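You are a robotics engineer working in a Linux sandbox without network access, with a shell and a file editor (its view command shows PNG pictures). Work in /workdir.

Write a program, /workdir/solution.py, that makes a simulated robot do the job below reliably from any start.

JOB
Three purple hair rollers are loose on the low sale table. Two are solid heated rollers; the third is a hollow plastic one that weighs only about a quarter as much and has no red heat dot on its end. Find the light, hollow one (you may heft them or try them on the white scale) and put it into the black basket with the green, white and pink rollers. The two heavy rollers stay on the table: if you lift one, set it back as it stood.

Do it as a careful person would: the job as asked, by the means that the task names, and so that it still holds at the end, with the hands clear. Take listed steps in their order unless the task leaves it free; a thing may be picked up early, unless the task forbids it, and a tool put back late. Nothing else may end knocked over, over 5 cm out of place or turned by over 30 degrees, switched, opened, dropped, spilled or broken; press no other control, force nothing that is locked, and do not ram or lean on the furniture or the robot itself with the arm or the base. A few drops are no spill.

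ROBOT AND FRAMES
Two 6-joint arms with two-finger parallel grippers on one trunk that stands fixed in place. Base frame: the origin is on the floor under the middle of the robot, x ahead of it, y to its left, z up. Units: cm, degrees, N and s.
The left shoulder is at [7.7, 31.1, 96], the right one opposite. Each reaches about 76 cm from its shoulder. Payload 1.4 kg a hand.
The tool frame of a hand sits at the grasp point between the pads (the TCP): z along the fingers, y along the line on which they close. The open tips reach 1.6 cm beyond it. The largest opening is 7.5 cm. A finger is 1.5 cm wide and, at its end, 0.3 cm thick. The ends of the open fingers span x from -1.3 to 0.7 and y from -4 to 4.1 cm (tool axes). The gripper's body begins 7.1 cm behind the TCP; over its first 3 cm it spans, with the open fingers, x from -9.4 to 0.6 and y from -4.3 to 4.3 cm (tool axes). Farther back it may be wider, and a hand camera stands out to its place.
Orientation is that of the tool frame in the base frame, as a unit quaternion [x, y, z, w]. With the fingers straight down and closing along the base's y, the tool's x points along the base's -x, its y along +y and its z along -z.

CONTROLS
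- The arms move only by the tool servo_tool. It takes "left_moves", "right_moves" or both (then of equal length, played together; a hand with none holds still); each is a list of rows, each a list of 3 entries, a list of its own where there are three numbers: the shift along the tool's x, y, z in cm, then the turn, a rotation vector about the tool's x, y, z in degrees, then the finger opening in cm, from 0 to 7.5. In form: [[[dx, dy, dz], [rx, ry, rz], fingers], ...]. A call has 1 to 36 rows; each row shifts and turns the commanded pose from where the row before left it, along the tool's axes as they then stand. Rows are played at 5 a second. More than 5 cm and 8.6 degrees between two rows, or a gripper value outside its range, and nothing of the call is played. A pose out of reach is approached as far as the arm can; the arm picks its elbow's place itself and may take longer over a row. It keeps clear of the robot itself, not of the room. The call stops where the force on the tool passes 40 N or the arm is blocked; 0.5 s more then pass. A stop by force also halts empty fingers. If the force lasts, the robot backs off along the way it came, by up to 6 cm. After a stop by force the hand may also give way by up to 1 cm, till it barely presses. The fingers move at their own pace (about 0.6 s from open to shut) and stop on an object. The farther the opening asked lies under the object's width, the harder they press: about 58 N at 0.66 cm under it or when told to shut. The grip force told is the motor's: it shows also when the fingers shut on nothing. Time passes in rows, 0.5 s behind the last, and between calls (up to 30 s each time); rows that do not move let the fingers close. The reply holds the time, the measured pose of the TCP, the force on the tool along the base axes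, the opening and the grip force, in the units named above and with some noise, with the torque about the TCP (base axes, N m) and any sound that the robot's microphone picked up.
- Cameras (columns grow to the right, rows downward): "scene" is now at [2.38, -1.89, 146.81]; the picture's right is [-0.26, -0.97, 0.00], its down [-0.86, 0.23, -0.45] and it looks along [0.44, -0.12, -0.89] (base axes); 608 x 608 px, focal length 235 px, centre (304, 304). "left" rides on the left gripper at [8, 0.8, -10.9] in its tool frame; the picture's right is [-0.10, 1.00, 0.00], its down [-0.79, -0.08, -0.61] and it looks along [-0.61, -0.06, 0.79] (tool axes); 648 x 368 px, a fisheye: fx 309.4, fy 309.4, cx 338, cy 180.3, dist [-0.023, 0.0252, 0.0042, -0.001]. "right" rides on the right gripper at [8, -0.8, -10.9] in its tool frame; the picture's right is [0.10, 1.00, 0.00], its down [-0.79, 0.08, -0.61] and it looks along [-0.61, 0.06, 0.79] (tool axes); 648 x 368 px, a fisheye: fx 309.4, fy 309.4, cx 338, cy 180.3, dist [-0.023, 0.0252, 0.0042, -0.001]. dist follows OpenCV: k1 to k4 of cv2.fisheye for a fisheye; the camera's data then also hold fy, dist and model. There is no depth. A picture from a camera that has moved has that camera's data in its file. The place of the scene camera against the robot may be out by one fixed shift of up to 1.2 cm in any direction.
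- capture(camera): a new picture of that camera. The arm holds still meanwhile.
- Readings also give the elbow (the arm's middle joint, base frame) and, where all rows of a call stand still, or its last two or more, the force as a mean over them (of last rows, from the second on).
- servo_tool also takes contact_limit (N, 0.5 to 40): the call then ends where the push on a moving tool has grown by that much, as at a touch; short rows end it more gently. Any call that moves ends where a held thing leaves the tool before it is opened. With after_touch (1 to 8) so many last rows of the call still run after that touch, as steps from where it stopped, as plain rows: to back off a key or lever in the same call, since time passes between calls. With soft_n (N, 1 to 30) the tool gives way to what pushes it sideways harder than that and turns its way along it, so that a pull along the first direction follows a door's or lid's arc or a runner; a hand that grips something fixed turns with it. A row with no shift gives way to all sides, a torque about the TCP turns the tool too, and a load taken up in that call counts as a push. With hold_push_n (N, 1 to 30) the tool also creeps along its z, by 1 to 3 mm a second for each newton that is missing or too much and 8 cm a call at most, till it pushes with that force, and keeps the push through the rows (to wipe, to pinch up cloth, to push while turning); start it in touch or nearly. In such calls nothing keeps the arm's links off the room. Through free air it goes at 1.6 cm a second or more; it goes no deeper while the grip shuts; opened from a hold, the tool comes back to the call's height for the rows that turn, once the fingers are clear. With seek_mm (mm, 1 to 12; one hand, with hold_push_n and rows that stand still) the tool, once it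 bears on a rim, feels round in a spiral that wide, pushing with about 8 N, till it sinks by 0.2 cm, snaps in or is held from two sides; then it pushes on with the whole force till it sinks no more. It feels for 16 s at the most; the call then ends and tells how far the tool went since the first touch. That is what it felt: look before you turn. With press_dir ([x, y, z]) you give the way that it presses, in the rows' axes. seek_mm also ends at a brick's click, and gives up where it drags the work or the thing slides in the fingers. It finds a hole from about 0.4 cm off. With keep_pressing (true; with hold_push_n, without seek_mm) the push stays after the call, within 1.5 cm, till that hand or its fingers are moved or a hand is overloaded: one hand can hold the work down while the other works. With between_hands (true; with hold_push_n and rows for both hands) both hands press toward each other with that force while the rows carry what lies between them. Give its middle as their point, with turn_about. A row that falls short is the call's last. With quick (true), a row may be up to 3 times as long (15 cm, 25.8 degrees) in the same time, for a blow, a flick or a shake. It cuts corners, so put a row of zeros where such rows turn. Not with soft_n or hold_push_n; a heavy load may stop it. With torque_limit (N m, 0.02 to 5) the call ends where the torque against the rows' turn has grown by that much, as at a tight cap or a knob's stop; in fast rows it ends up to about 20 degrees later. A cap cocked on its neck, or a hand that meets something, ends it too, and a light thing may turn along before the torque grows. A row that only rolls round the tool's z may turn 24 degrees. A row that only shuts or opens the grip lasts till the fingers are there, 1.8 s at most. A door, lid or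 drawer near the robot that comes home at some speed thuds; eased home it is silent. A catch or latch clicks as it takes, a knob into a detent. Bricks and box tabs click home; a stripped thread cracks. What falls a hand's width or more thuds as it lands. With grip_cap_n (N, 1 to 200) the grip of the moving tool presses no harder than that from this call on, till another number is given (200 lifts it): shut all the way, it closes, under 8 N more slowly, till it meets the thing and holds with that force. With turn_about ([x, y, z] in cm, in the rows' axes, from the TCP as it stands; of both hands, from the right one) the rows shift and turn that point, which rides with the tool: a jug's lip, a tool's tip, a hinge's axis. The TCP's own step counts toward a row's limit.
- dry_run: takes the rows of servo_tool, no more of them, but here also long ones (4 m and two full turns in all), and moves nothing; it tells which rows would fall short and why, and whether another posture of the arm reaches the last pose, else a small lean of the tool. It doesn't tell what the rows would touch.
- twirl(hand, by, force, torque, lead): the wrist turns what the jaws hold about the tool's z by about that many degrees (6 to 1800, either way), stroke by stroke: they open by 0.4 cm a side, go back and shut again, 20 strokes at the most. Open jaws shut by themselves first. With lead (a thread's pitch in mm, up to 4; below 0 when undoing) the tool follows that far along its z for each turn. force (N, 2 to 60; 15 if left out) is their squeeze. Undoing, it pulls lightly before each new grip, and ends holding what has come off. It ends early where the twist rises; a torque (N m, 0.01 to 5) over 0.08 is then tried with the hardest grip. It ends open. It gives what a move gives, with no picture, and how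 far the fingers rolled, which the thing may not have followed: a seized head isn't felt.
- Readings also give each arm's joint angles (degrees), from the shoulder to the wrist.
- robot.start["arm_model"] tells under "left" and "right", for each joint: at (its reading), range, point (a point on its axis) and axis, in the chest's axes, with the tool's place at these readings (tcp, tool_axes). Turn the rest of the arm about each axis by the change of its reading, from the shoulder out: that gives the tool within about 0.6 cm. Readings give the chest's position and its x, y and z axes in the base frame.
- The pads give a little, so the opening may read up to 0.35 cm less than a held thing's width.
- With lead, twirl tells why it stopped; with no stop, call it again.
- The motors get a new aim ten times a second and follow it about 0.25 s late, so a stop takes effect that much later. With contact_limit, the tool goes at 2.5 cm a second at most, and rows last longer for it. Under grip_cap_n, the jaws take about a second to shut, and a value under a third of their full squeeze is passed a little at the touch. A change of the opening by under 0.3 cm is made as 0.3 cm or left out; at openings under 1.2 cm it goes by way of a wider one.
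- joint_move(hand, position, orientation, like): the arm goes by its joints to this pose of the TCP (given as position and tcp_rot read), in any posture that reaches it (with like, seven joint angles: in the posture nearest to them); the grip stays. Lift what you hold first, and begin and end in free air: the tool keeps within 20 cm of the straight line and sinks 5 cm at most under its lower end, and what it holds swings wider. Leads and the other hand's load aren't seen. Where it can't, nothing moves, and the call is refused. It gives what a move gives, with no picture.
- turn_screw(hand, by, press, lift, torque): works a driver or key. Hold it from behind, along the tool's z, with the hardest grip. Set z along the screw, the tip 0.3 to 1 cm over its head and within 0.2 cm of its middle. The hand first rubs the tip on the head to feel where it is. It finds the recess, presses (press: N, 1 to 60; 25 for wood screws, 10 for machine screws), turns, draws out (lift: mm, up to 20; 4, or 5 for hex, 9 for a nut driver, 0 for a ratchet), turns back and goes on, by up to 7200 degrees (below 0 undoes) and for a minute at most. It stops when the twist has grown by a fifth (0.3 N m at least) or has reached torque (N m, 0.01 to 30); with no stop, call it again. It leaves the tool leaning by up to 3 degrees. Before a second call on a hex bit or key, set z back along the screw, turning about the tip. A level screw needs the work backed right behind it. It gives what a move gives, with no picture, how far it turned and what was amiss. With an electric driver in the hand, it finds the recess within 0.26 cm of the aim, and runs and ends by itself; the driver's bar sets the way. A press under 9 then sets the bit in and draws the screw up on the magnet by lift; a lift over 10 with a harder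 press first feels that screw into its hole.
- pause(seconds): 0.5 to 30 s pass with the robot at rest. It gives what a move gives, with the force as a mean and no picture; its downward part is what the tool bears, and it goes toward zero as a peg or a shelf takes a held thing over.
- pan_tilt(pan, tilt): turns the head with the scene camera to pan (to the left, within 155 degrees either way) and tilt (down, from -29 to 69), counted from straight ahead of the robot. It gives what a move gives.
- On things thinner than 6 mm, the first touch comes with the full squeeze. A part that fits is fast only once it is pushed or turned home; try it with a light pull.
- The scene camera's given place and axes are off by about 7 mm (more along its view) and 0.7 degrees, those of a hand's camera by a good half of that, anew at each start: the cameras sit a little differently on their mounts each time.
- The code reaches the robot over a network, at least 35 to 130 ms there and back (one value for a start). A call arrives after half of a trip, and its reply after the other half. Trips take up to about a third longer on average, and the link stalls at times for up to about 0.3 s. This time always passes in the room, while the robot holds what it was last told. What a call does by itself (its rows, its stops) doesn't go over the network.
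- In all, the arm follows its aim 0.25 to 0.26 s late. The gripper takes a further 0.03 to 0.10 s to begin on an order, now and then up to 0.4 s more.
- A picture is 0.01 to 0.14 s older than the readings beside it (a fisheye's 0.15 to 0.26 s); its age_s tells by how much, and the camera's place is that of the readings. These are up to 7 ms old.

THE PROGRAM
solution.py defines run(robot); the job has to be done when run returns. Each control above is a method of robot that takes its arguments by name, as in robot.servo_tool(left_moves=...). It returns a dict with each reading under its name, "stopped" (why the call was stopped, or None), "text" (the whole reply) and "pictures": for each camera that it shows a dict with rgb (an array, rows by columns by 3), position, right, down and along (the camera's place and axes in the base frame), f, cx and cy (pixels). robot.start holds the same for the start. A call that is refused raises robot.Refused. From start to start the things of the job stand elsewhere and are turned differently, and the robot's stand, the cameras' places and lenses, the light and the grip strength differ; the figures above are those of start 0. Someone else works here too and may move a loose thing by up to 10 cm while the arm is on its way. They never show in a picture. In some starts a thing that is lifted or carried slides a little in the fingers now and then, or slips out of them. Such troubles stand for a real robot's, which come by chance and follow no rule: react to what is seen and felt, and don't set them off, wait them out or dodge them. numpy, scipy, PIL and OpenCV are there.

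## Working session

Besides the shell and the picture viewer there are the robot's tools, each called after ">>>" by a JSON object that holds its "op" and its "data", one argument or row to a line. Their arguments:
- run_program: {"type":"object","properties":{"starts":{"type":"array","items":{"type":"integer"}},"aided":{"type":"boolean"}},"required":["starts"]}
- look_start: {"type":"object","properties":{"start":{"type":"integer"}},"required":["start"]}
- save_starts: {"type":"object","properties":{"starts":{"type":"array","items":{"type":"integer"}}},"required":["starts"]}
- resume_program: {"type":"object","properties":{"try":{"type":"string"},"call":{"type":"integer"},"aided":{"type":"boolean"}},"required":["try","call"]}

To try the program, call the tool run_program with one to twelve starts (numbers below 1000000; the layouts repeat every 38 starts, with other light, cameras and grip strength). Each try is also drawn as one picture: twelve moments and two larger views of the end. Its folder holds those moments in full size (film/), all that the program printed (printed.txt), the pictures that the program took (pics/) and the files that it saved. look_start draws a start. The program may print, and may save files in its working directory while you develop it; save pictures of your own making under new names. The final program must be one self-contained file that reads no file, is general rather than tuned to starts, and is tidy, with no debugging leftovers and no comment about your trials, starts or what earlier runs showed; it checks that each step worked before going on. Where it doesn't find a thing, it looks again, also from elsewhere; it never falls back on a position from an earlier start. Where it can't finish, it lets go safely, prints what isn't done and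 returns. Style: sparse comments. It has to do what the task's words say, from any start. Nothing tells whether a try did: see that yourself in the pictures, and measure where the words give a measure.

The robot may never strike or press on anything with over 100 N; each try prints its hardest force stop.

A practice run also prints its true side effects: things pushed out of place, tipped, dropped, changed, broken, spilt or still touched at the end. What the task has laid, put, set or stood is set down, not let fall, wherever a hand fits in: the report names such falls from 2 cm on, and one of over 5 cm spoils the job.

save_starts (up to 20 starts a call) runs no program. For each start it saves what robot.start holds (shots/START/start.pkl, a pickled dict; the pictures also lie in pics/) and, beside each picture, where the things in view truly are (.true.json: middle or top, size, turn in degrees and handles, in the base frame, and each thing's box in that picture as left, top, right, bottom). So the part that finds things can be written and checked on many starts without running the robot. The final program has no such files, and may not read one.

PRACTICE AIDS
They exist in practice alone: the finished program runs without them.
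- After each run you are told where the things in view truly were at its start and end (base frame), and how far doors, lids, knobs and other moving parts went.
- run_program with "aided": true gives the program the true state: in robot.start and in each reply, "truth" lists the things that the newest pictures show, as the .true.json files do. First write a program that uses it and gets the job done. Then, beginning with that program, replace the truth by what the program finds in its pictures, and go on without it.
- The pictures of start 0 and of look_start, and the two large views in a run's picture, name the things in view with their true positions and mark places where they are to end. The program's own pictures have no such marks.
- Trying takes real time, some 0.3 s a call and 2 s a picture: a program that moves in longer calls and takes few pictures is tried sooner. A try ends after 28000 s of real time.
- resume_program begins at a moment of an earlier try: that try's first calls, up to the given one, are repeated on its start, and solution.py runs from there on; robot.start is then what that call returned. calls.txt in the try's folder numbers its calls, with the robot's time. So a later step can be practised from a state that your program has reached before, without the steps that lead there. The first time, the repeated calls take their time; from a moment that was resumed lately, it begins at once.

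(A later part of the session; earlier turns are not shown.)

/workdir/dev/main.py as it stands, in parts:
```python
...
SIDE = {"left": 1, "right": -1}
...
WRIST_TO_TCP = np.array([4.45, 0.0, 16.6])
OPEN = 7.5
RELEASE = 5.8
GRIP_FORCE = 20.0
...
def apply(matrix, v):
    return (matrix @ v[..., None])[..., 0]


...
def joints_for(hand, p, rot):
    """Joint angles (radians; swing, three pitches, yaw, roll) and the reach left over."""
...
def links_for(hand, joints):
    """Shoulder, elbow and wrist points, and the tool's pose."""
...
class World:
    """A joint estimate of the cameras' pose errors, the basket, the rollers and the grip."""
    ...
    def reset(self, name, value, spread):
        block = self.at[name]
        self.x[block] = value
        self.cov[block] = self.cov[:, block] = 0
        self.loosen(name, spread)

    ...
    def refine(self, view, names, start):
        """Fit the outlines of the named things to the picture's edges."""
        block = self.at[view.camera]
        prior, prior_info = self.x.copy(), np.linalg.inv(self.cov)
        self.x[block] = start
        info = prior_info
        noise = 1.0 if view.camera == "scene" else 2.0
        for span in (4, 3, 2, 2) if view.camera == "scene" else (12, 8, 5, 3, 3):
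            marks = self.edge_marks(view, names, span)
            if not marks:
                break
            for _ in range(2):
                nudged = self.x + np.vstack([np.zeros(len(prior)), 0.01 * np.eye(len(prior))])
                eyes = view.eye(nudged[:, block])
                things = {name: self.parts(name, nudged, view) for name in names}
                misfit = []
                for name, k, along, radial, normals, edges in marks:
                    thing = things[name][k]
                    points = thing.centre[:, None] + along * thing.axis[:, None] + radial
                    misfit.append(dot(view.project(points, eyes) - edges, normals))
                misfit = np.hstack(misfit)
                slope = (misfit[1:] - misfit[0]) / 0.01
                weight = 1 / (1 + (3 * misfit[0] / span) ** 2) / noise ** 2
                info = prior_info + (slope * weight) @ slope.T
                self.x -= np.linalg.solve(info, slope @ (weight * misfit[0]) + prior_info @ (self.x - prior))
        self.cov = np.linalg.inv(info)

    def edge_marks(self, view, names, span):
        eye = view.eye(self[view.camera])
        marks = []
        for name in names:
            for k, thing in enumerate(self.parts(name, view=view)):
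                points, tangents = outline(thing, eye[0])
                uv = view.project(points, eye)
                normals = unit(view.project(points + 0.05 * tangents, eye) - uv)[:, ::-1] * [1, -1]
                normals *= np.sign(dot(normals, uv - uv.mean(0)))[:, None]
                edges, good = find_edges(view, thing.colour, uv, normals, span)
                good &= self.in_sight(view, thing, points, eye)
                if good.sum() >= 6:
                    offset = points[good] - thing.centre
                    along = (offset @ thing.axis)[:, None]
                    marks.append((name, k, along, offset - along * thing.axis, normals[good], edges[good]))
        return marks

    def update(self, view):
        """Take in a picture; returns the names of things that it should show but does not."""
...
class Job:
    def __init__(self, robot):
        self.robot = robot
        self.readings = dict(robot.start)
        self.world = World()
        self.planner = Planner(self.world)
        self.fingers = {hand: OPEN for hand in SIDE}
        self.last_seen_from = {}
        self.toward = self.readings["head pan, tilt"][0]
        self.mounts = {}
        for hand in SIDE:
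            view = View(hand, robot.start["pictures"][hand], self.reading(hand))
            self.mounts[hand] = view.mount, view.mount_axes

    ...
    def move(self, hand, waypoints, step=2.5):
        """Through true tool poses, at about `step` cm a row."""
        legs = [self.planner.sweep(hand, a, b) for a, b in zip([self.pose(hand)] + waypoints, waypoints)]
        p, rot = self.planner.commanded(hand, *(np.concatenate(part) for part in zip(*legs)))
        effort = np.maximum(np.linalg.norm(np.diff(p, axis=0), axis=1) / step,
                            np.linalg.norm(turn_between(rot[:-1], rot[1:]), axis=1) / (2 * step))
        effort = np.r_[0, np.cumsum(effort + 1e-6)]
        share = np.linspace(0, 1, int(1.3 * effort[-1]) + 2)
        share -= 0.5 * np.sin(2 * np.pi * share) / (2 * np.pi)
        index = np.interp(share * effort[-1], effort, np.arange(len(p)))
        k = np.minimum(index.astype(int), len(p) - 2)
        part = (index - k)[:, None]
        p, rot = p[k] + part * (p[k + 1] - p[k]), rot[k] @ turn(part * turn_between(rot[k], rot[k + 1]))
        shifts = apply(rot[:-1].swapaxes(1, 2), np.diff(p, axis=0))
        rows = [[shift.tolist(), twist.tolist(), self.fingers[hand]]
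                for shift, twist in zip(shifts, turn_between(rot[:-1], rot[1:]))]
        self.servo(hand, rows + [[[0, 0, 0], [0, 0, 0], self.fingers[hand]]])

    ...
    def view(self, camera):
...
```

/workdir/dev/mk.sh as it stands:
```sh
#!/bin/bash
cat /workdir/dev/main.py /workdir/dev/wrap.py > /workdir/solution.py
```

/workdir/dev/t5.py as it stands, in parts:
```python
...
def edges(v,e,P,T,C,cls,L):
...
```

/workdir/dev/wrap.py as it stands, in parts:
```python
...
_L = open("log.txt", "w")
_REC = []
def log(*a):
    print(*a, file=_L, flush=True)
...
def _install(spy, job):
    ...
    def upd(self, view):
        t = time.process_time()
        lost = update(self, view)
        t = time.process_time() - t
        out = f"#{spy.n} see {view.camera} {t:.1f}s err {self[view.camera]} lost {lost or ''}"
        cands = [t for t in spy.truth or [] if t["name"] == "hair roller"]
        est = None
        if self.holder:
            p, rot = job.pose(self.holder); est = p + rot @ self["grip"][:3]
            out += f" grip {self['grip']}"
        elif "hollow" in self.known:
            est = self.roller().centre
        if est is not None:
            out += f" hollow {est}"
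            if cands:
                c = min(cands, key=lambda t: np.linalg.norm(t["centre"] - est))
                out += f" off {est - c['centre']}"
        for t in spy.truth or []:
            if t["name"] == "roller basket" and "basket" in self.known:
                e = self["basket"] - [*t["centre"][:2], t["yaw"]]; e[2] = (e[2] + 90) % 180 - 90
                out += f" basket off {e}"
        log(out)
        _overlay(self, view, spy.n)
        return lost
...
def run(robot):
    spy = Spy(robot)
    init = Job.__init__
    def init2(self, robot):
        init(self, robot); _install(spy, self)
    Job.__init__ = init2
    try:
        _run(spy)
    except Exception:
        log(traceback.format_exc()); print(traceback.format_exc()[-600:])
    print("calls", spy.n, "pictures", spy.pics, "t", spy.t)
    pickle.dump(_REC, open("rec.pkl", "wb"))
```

```bash
cd /workdir/dev; python - <<'E'
s=open('main.py').read()
s=s.replace('''                for name, k, along, radial, normals, edges in marks:
                    thing = things[name][k]
                    points = thing.centre[:, None] + along * thing.axis[:, None] + radial
''','''                for name, k, axis, offsets, normals, edges in marks:
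                    thing = things[name][k]
                    swing = np.cross(axis, thing.axis)[:, None]
                    points = thing.centre[:, None] + offsets + np.cross(swing, offsets)
''')
s=s.replace('''                    offset = points[good] - thing.centre
                    along = (offset @ thing.axis)[:, None]
                    marks.append((name, k, along, offset - along * thing.axis, normals[good], edges[good]))
''','''                    marks.append((name, k, thing.axis, points[good] - thing.centre, normals[good], edges[good]))
''')
s=s.replace('''        shifts = apply(rot[:-1].swapaxes(1, 2), np.diff(p, axis=0))
''','''        joints = joints_for(hand, p, rot)[0]
        leads = [self.lead[hand]]
        for change in np.diff(joints, axis=0):
            leads.append(np.clip(leads[-1] + 8 * change, -JOINT_PLAY, JOINT_PLAY))
        self.lead[hand] = leads[-1]
        _, p, rot = links_for(hand, joints + leads)
        shifts = apply(rot[:-1].swapaxes(1, 2), np.diff(p, axis=0))
''')
s=s.replace('''        self.last_seen_from = {}
''','''        self.lead = {hand: np.zeros(6) for hand in SIDE}
        self.last_seen_from = {}
''')
s=s.replace('''OPEN = 7.5
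''','''JOINT_PLAY = np.radians([0.2, 0.8, 0.3, 0.3, 0.3, 0.3])
OPEN = 7.5
''')
open('main.py','w').write(s)
w=open('wrap.py').read()
w=w.replace('''        t = time.process_time()
        lost = update(self, view)
''','''        _SNAP[spy.n] = (copy.deepcopy(self.__dict__), view.camera, view.frame, np.packbits(view.clear > 0))
        t = time.process_time()
        lost = update(self, view)
''').replace('_REC = []','_REC = []\n_SNAP = {}').replace('''    pickle.dump(_REC, open("rec.pkl", "wb"))''','''    pickle.dump(_REC, open("rec.pkl", "wb")); pickle.dump(_SNAP, open("snap.pkl", "wb"))''')
w=w.replace('''out += f" off {est - c['centre']}"''','''out += f" off {est - c['centre']} tilt {c.get('tilt')}"''')
open('wrap.py','w').write(w)
E
cat > t11.py <<'E'
import main as M, numpy as np, pickle
from scipy.spatial.transform import Rotation as R
np.set_printoptions(suppress=True,precision=2,linewidth=200)
rec=pickle.load(open('/workdir/runs/005_start3/rec.pkl','rb'))
class Fake:
    start=rec[0][2]
    def capture(s,camera): return rec[s.n][2]
f=Fake(); j=M.Job(f)
for n,h,g in [(23,'left',[1.8,-.2,1.2,59,0]),(26,'left',[1.8,-.2,1.2,59,0]),(31,'left',[1.8,-.2,1.2,59,0])]+[(n,'right',[1.5,0,1.6,38,0]) for n in (56,59,61,63,65,70,75)]:
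    f.n=n
    j.readings.update([r for nm,_,r in rec[:n] if nm=='servo_tool'][-1])
    for dt in (-8,8):
        w=j.world=M.World(); w.holder=h; w.reset('grip',np.array(g)+[0,0,0,dt,0],[1,1,1,20,10]); w.reset('basket',[0,-200,0],[1,1,1])
        v=j.view(h); w.refine(v,['grip'],w[h]); w.refine(v,['grip'],w[h])
        print(n,w['grip'],np.sqrt(np.diag(w.cov))[w.at['grip']],end=' | ')
    print()
E
python t11.py
```

```text
23 [ 1.83 -0.3   1.23 59.59 -0.24] [0.03 0.03 0.11 2.58 1.04] | 23 [ 1.83 -0.3   1.24 59.92 -0.26] [0.03 0.03 0.11 2.56 1.03] | 
26 [ 1.82 -0.3   1.26 59.02 -0.28] [0.03 0.03 0.1  2.51 1.04] | 26 [ 1.83 -0.3   1.27 59.28 -0.19] [0.03 0.03 0.1  2.5  1.04] | 
31 [ 1.83 -0.31  1.26 60.49 -0.46] [0.03 0.03 0.1  2.69 1.21] | 31 [ 1.84 -0.31  1.27 60.99 -0.55] [0.03 0.03 0.1  2.61 1.21] | 
56 [ 1.55 -0.05  1.54 38.83 -0.04] [0.04 0.03 0.08 2.68 1.28] | 56 [ 1.55 -0.05  1.53 39.16 -0.  ] [0.04 0.03 0.08 2.64 1.29] | 
59 [ 1.57 -0.05  1.5  38.94 -0.09] [0.04 0.04 0.08 2.65 1.3 ] | 59 [ 1.56 -0.05  1.49 39.28 -0.09] [0.04 0.03 0.08 2.61 1.31] | 
61 [ 1.56 -0.05  1.48 39.45 -0.22] [0.04 0.03 0.09 2.59 1.29] | 61 [ 1.56 -0.05  1.47 39.74 -0.25] [0.04 0.03 0.09 2.55 1.29] | 
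63 [ 1.56 -0.04  1.49 39.7   0.67] [0.04 0.04 0.09 2.84 1.5 ] | 63 [ 1.56 -0.04  1.48 40.15  0.67] [0.04 0.04 0.09 2.78 1.48] | 
65 [ 1.57 -0.03  1.53 38.06 -0.1 ] [0.05 0.05 0.09 3.   1.53] | 65 [ 1.57 -0.04  1.5  38.8  -0.12] [0.04 0.05 0.1  2.9  1.53] | 
70 [ 1.58 -0.03  1.57 36.57 -0.43] [0.05 0.05 0.09 3.42 1.62] | 70 [ 1.56 -0.04  1.5  38.96 -0.2 ] [0.04 0.05 0.11 3.42 1.67] | 
75 [ 1.58 -0.03  1.56 36.88 -0.57] [0.05 0.05 0.09 3.24 1.56] | 75 [ 1.57 -0.03  1.54 37.76 -0.46] [0.05 0.05 0.09 3.15 1.56] | 
```

```bash
cd /workdir/dev; ./mk.sh
```

```text
(no output)
```

>>> {"op": "run_program", "data": {
  "starts": [0,2,4,9,17,23,28,37],
  "aided": true
}}

```text
start 0: the program ran to its end; ended at 61 s after 30 calls; force stops 1, the hardest at 45 N; side effects: roller is still touched; picture: runs/006_start0/film.png
truly, at the start (base frame, cm): hair roller middle [65.5, 11.3, 73.2], turned 3.0 degrees; roller basket middle [65.6, -9.7, 75.0], turned 167.0 degrees; heated roller middle [48.6, 8.4, 73.0], turned 77.0 degrees; heated roller middle [75.3, 12.2, 73.0], turned 53.0 degrees; hair clip box middle [24.4, 67.0, 86.7], turned -4.0 degrees; hair net box middle [35.2, 66.2, 88.5], turned -7.0 degrees; perm rod box middle [12.3, 67.9, 85.0], turned -2.0 degrees; hair net box middle [36.4, 66.1, 118.0], turned -4.0 degrees; hair bead box middle [-1.0, 68.8, 88.5], turned -6.0 degrees; hair roller middle [57.1, -11.3, 73.5], turned 167.0 degrees; hair roller middle [58.7, -4.5, 73.5], turned 167.0 degrees
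truly, at the end (base frame, cm): hair roller middle [62.0, -9.6, 81.1], turned 24.0 degrees; roller basket middle [65.6, -9.7, 75.0], turned 167.0 degrees; heated roller middle [48.6, 8.4, 73.0], turned 77.0 degrees; heated roller middle [75.3, 12.2, 73.0], turned 53.0 degrees; hair roller middle [57.1, -11.3, 73.5], turned 167.0 degrees; hair roller middle [58.7, -4.5, 73.5], turned 167.0 degrees; hair roller middle [67.4, -13.8, 73.5], turned 167.0 degrees; hair roller middle [69.0, -6.9, 73.5], turned 167.0 degrees; hair roller middle [72.6, -15.0, 73.5], turned 167.0 degrees; hair roller middle [74.2, -8.2, 73.5], turned 167.0 degrees; dye scale middle [94.5, -7.1, 70.9], turned -4.0 degrees
Trying again: the move was stopped: stopped in row 9 (left hand): the force on the tool passed its limit at 45 N (the readings are from after the stop); the commanded pose is now the measured one
Not done: the move was stopped: stopped in row 9 (left hand): the force on the tool passed its limit at 45 N (the readings are from after the stop); the commanded pose is now the measured one
calls 30 pictures 13 t 61.1

start 2: the program ran to its end; ended at 217 s after 107 calls; force stops 0; side effects: roller tipped; roller tipped; roller tipped; roller tipped; roller on the floor; roller basket was pushed out of place; picture: runs/006_start2/film.png
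truly, at the start (base frame, cm): hair roller middle [69.3, 8.1, 73.2], turned 105.0 degrees; roller basket middle [68.0, -10.5, 75.0], turned 93.0 degrees; heated roller middle [64.0, 15.9, 73.0], turned -159.0 degrees; heated roller middle [81.5, 13.9, 73.0], turned -172.0 degrees; hair roller middle [64.6, -13.4, 73.5], turned 93.0 degrees; hair roller middle [65.0, -18.7, 73.5], turned 93.0 degrees; hair roller middle [64.0, -2.8, 73.5], turned 93.0 degrees
truly, at the end (base frame, cm): hair roller middle [28.3, -27.9, 3.5], turned -41.0 degrees; roller basket middle [30.7, -33.0, 5.0], turned -168.0 degrees; heated roller middle [64.0, 15.9, 73.0], turned -159.0 degrees; heated roller middle [81.5, 13.9, 73.0], turned -172.0 degrees; hair net box middle [33.9, 66.3, 88.5], turned 0.0 degrees; hair clip box middle [23.0, 65.9, 86.7], turned 3.0 degrees; hair net box middle [35.0, 66.4, 118.0], turned 3.0 degrees; perm rod box middle [11.0, 65.4, 85.0], turned 5.0 degrees; hair clip box middle [24.1, 65.6, 121.5], turned 4.0 degrees; perm rod box middle [11.9, 65.6, 119.7], turned 4.0 degrees; hair bead box middle [-2.4, 64.8, 88.5], turned 0.0 degrees; hair bead box middle [-1.5, 64.7, 118.0], turned 4.0 degrees
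truly, parts that move: dye scale tare button slides from 0 (shut) to 2 (open) mm: -0 at the start, -0 to -0 on the way, -0 at the end; lash drawer slides from 0 (shut) to 96 (open) mm: -0 at the start, -0 to -0 on the way, -0 at the end
Trying again: this roller has a red dot
Not done: could not find the basket and the three purple rollers
calls 107 pictures 37 t 216.8

start 4: the program ran to its end; ended at 52 s after 31 calls; force stops 0; side effects: roller is still touched; picture: runs/006_start4/film.png
truly, at the start (base frame, cm): hair roller middle [68.6, -1.3, 73.2], turned -66.0 degrees; roller basket middle [69.7, -20.3, 75.0], turned -12.0 degrees; heated roller middle [49.7, -6.4, 73.0], turned -73.0 degrees; heated roller middle [86.5, 4.2, 73.0], turned -117.0 degrees; hair clip box middle [27.7, 62.4, 86.7], turned -6.0 degrees; hair net box middle [38.5, 61.3, 88.5], turned -8.0 degrees; perm rod box middle [15.7, 63.5, 85.0], turned -3.0 degrees; hair net box middle [39.6, 61.2, 118.0], turned -5.0 degrees; hair bead box middle [2.4, 64.8, 88.5], turned -8.0 degrees; hair roller middle [61.1, -22.0, 73.5], turned -12.0 degrees; hair roller middle [62.6, -15.2, 73.5], turned -12.0 degrees; hair roller middle [66.3, -23.1, 73.5], turned -12.0 degrees; hair roller middle [67.8, -16.3, 73.5], turned -12.0 degrees
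truly, at the end (base frame, cm): hair roller middle [71.7, -21.2, 81.3], turned -4.0 degrees; roller basket middle [69.7, -20.3, 75.0], turned -12.0 degrees; heated roller middle [49.7, -6.4, 73.0], turned -73.0 degrees; heated roller middle [86.5, 4.2, 73.0], turned -117.0 degrees; hair roller middle [66.3, -23.1, 73.5], turned -12.0 degrees; hair roller middle [76.7, -25.4, 73.5], turned -12.0 degrees; hair roller middle [67.8, -16.3, 73.5], turned -12.0 degrees; hair roller middle [78.1, -18.6, 73.5], turned -12.0 degrees; hair roller middle [61.1, -22.0, 73.5], turned -12.0 degrees; hair roller middle [62.6, -15.2, 73.5], turned -12.0 degrees; dye scale middle [96.6, -13.7, 70.9], turned -6.0 degrees; dye scale tare button middle [101.2, -22.8, 71.9], slid to -0.0 (shut 0.0, open 0.2); hair net box middle [38.5, 61.3, 88.5], turned -8.0 degrees; hair clip box middle [27.7, 62.4, 86.7], turned -6.0 degrees; hair net box middle [39.6, 61.2, 118.0], turned -5.0 degrees
truly, parts that move: dye scale tare button slides from 0 (shut) to 2 (open) mm: -0 at the start, -0 to -0 on the way, -0 at the end
Trying again: not where it was: basket
Not done: not where it was: basket
calls 31 pictures 12 t 51.6

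start 9: the program ran to its end; ended at 84 s after 50 calls; force stops 0; side effects: roller is still touched; picture: runs/006_start9/film.png
truly, at the start (base frame, cm): hair roller middle [73.9, 16.0, 73.2], turned 179.0 degrees; roller basket middle [59.1, -6.5, 75.0], turned -3.0 degrees; heated roller middle [72.9, 10.1, 73.0], turned -81.0 degrees; heated roller middle [80.3, 12.8, 73.0], turned -71.0 degrees; hair roller middle [50.9, -9.6, 73.5], turned -3.0 degrees; hair roller middle [51.2, -2.6, 73.5], turned -3.0 degrees; hair roller middle [56.2, -9.9, 73.5], turned -3.0 degrees; hair roller middle [56.5, -2.9, 73.5], turned -3.0 degrees; hair roller middle [66.8, -10.4, 73.5], turned -3.0 degrees
truly, at the end (base frame, cm): hair roller middle [58.6, -5.5, 74.8], turned 180.0 degrees; roller basket middle [58.2, -6.2, 75.0], turned -1.0 degrees; heated roller middle [72.9, 10.1, 73.0], turned -81.0 degrees; heated roller middle [80.3, 12.8, 73.0], turned -71.0 degrees; hair roller middle [55.5, -9.7, 73.5], turned -1.0 degrees; hair roller middle [54.7, -1.9, 73.5], turned 2.0 degrees; hair roller middle [66.3, -2.9, 73.5], turned -1.0 degrees; hair roller middle [66.1, -9.9, 73.5], turned -1.0 degrees; hair roller middle [50.3, -2.6, 73.5], turned -1.0 degrees; hair roller middle [50.2, -9.6, 73.5], turned -1.0 degrees; dye scale middle [94.3, 0.8, 70.9], turned -1.0 degrees
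Trying again: the roller has been moved
Trying again: not where it was: heated1
Not done: not where it was: heated1
calls 50 pictures 20 t 84.3

start 17: the program ran to its end; ended at 131 s after 73 calls; force stops 0; side effects: none; picture: runs/006_start17/film.png
truly, at the start (base frame, cm): hair roller middle [68.9, -3.0, 73.2], turned -41.0 degrees; roller basket middle [65.0, -18.0, 75.0], turned -6.0 degrees; heated roller middle [54.4, 3.7, 73.0], turned -117.0 degrees; heated roller middle [79.6, -2.9, 73.0], turned 118.0 degrees; hair clip box middle [28.7, 62.6, 86.7], turned -5.0 degrees; hair net box middle [39.5, 61.5, 88.5], turned -8.0 degrees; perm rod box middle [16.7, 63.8, 85.0], turned -3.0 degrees; hair net box middle [40.6, 61.4, 118.0], turned -5.0 degrees; hair bead box middle [3.4, 65.1, 88.5], turned -8.0 degrees; hair roller middle [56.7, -20.6, 73.5], turned -6.0 degrees; hair roller middle [57.4, -13.6, 73.5], turned -6.0 degrees; hair roller middle [61.9, -21.2, 73.5], turned -6.0 degrees; hair roller middle [62.7, -14.2, 73.5], turned -6.0 degrees
truly, at the end (base frame, cm): hair roller middle [63.1, -18.0, 72.4], turned -69.0 degrees; roller basket middle [61.2, -18.7, 75.0], turned -8.0 degrees; heated roller middle [54.4, 3.7, 73.0], turned -117.0 degrees; heated roller middle [79.6, -2.9, 73.0], turned 118.0 degrees; hair net box middle [39.5, 61.5, 88.5], turned -8.0 degrees; hair roller middle [54.7, -20.6, 73.5], turned -11.0 degrees; hair clip box middle [28.7, 62.6, 86.7], turned -5.0 degrees
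Done: the hollow roller is in the basket.
calls 73 pictures 29 t 130.9

start 23: the program ran to its end; ended at 132 s after 68 calls; force stops 0; side effects: roller is still touched; picture: runs/006_start23/film.png
truly, at the start (base frame, cm): hair roller middle [75.1, 6.3, 73.2], turned 41.0 degrees; roller basket middle [70.3, -18.2, 75.0], turned -6.0 degrees; heated roller middle [63.1, -3.2, 73.0], turned 42.0 degrees; heated roller middle [89.4, 4.8, 73.0], turned 104.0 degrees; hair roller middle [62.7, -13.9, 73.5], turned -6.0 degrees; hair roller middle [62.0, -20.9, 73.5], turned -6.0 degrees
truly, at the end (base frame, cm): hair roller middle [55.2, -1.0, 75.9], turned 21.0 degrees; roller basket middle [70.3, -18.2, 75.0], turned -6.0 degrees; heated roller middle [63.1, -3.2, 73.0], turned 42.0 degrees; heated roller middle [89.4, 4.8, 73.0], turned 104.0 degrees; hair roller middle [62.7, -13.9, 73.5], turned -6.0 degrees; hair roller middle [68.0, -14.4, 73.5], turned -6.0 degrees; hair roller middle [62.0, -20.9, 73.5], turned -6.0 degrees; hair roller middle [67.3, -21.4, 73.5], turned -6.0 degrees; hair roller middle [78.5, -15.5, 73.5], turned -6.0 degrees; hair roller middle [77.9, -22.5, 73.5], turned -6.0 degrees
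Trying again: the fingers are not around the roller
Trying again: the roller has been moved
Trying again: the roller has been moved
Trying again: not where it was: heated2
Not done: not where it was: heated2
calls 68 pictures 24 t 131.7

start 28: the program ran to its end; ended at 75 s after 41 calls; force stops 0; side effects: none; picture: runs/006_start28/film.png
truly, at the start (base frame, cm): hair roller middle [66.7, -47.7, 73.2], turned 78.0 degrees; roller basket middle [38.9, -56.1, 75.0], turned 83.0 degrees; heated roller middle [44.5, -30.9, 73.0], turned 108.0 degrees; heated roller middle [74.2, -57.6, 73.0], turned 19.0 degrees; hair roller middle [36.4, -47.8, 73.5], turned 83.0 degrees; hair roller middle [43.4, -48.7, 73.5], turned 83.0 degrees; hair roller middle [35.1, -58.3, 73.5], turned 83.0 degrees; hair roller middle [42.0, -59.2, 73.5], turned 83.0 degrees; hair roller middle [34.4, -63.6, 73.5], turned 83.0 degrees
truly, at the end (base frame, cm): hair roller middle [40.1, -53.3, 73.5], turned 10.0 degrees; roller basket middle [38.9, -56.1, 75.0], turned 83.0 degrees; heated roller middle [44.5, -30.9, 73.0], turned 108.0 degrees; heated roller middle [74.2, -57.6, 73.0], turned 19.0 degrees; hair roller middle [35.1, -58.3, 73.5], turned 83.0 degrees; hair roller middle [34.4, -63.6, 73.5], turned 83.0 degrees; hair roller middle [36.4, -47.8, 73.5], turned 83.0 degrees; hair roller middle [42.0, -59.2, 73.5], turned 83.0 degrees; hair roller middle [41.4, -64.5, 73.5], turned 83.0 degrees; hair roller middle [43.4, -48.6, 73.5], turned 83.0 degrees; perm rod box middle [56.5, 40.2, 85.0], turned -45.0 degrees; hair bead box middle [47.5, 50.0, 88.5], turned -50.0 degrees; hair clip box middle [64.7, 31.3, 86.7], turned -47.0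 degrees; perm rod box middle [57.3, 39.6, 119.7], turned -46.0 degrees; hair bead box middle [48.0, 49.3, 118.0], turned -46.0 degrees
truly, parts that move: dye scale tare button slides from 0 (shut) to 2 (open) mm: -0 at the start, -0 to -0 on the way, -0 at the end
Done: the hollow roller is in the basket.
calls 41 pictures 17 t 74.3

start 37: the program ran to its end; ended at 89 s after 59 calls; force stops 0; side effects: none; picture: runs/006_start37/film.png
truly, at the start (base frame, cm): hair roller middle [55.0, -54.0, 73.2], turned -18.0 degrees; roller basket middle [38.7, -67.4, 75.0], turned -136.0 degrees; heated roller middle [38.9, -40.2, 73.0], turned -18.0 degrees; heated roller middle [70.1, -66.4, 73.0], turned -113.0 degrees; hair bead box middle [47.6, 42.1, 88.5], turned -53.0 degrees; hair pin box middle [41.0, 50.6, 86.7], turned -52.0 degrees; hair bead box middle [48.1, 41.3, 118.0], turned -49.0 degrees; perm rod box middle [56.1, 31.8, 85.0], turned -48.0 degrees; hair net box middle [34.0, 59.0, 88.5], turned -49.0 degrees; perm rod box middle [56.8, 31.1, 119.7], turned -49.0 degrees; hair roller middle [30.6, -70.3, 73.5], turned -136.0 degrees; hair roller middle [38.2, -63.0, 73.5], turned -136.0 degrees; hair clip box middle [63.8, 22.5, 86.7], turned -51.0 degrees; hair roller middle [42.0, -59.3, 73.5], turned -136.0 degrees; hair roller middle [35.4, -75.4, 73.5], turned -136.0 degrees; hair clip box middle [26.9, 67.5, 86.7], turned -49.0 degrees
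truly, at the end (base frame, cm): hair roller middle [36.4, -69.4, 73.5], turned 4.0 degrees; roller basket middle [38.7, -67.4, 75.0], turned -136.0 degrees; heated roller middle [38.9, -40.2, 73.0], turned -18.0 degrees; heated roller middle [70.1, -66.4, 73.0], turned -113.0 degrees; hair bead box middle [47.6, 42.1, 88.5], turned -53.0 degrees; perm rod box middle [56.1, 31.8, 85.0], turned -48.0 degrees; hair roller middle [30.6, -70.3, 73.5], turned -136.0 degrees; hair bead box middle [48.1, 41.3, 118.0], turned -49.0 degrees; perm rod box middle [56.8, 31.1, 119.7], turned -49.0 degrees; hair clip box middle [63.8, 22.5, 86.7], turned -51.0 degrees; hair roller middle [38.2, -63.0, 73.5], turned -136.0 degrees; hair roller middle [42.0, -59.3, 73.5], turned -136.0 degrees; hair roller middle [35.4, -75.4, 73.5], turned -136.0 degrees; hair clip box middle [64.1, 21.4, 121.5], turned -49.0 degrees
truly, parts that move: dye scale tare button slides from 0 (shut) to 2 (open) mm: -0 at the start, -0 to -0 on the way, -0 at the end
Done: the hollow roller is in the basket.
calls 59 pictures 19 t 89.0
```

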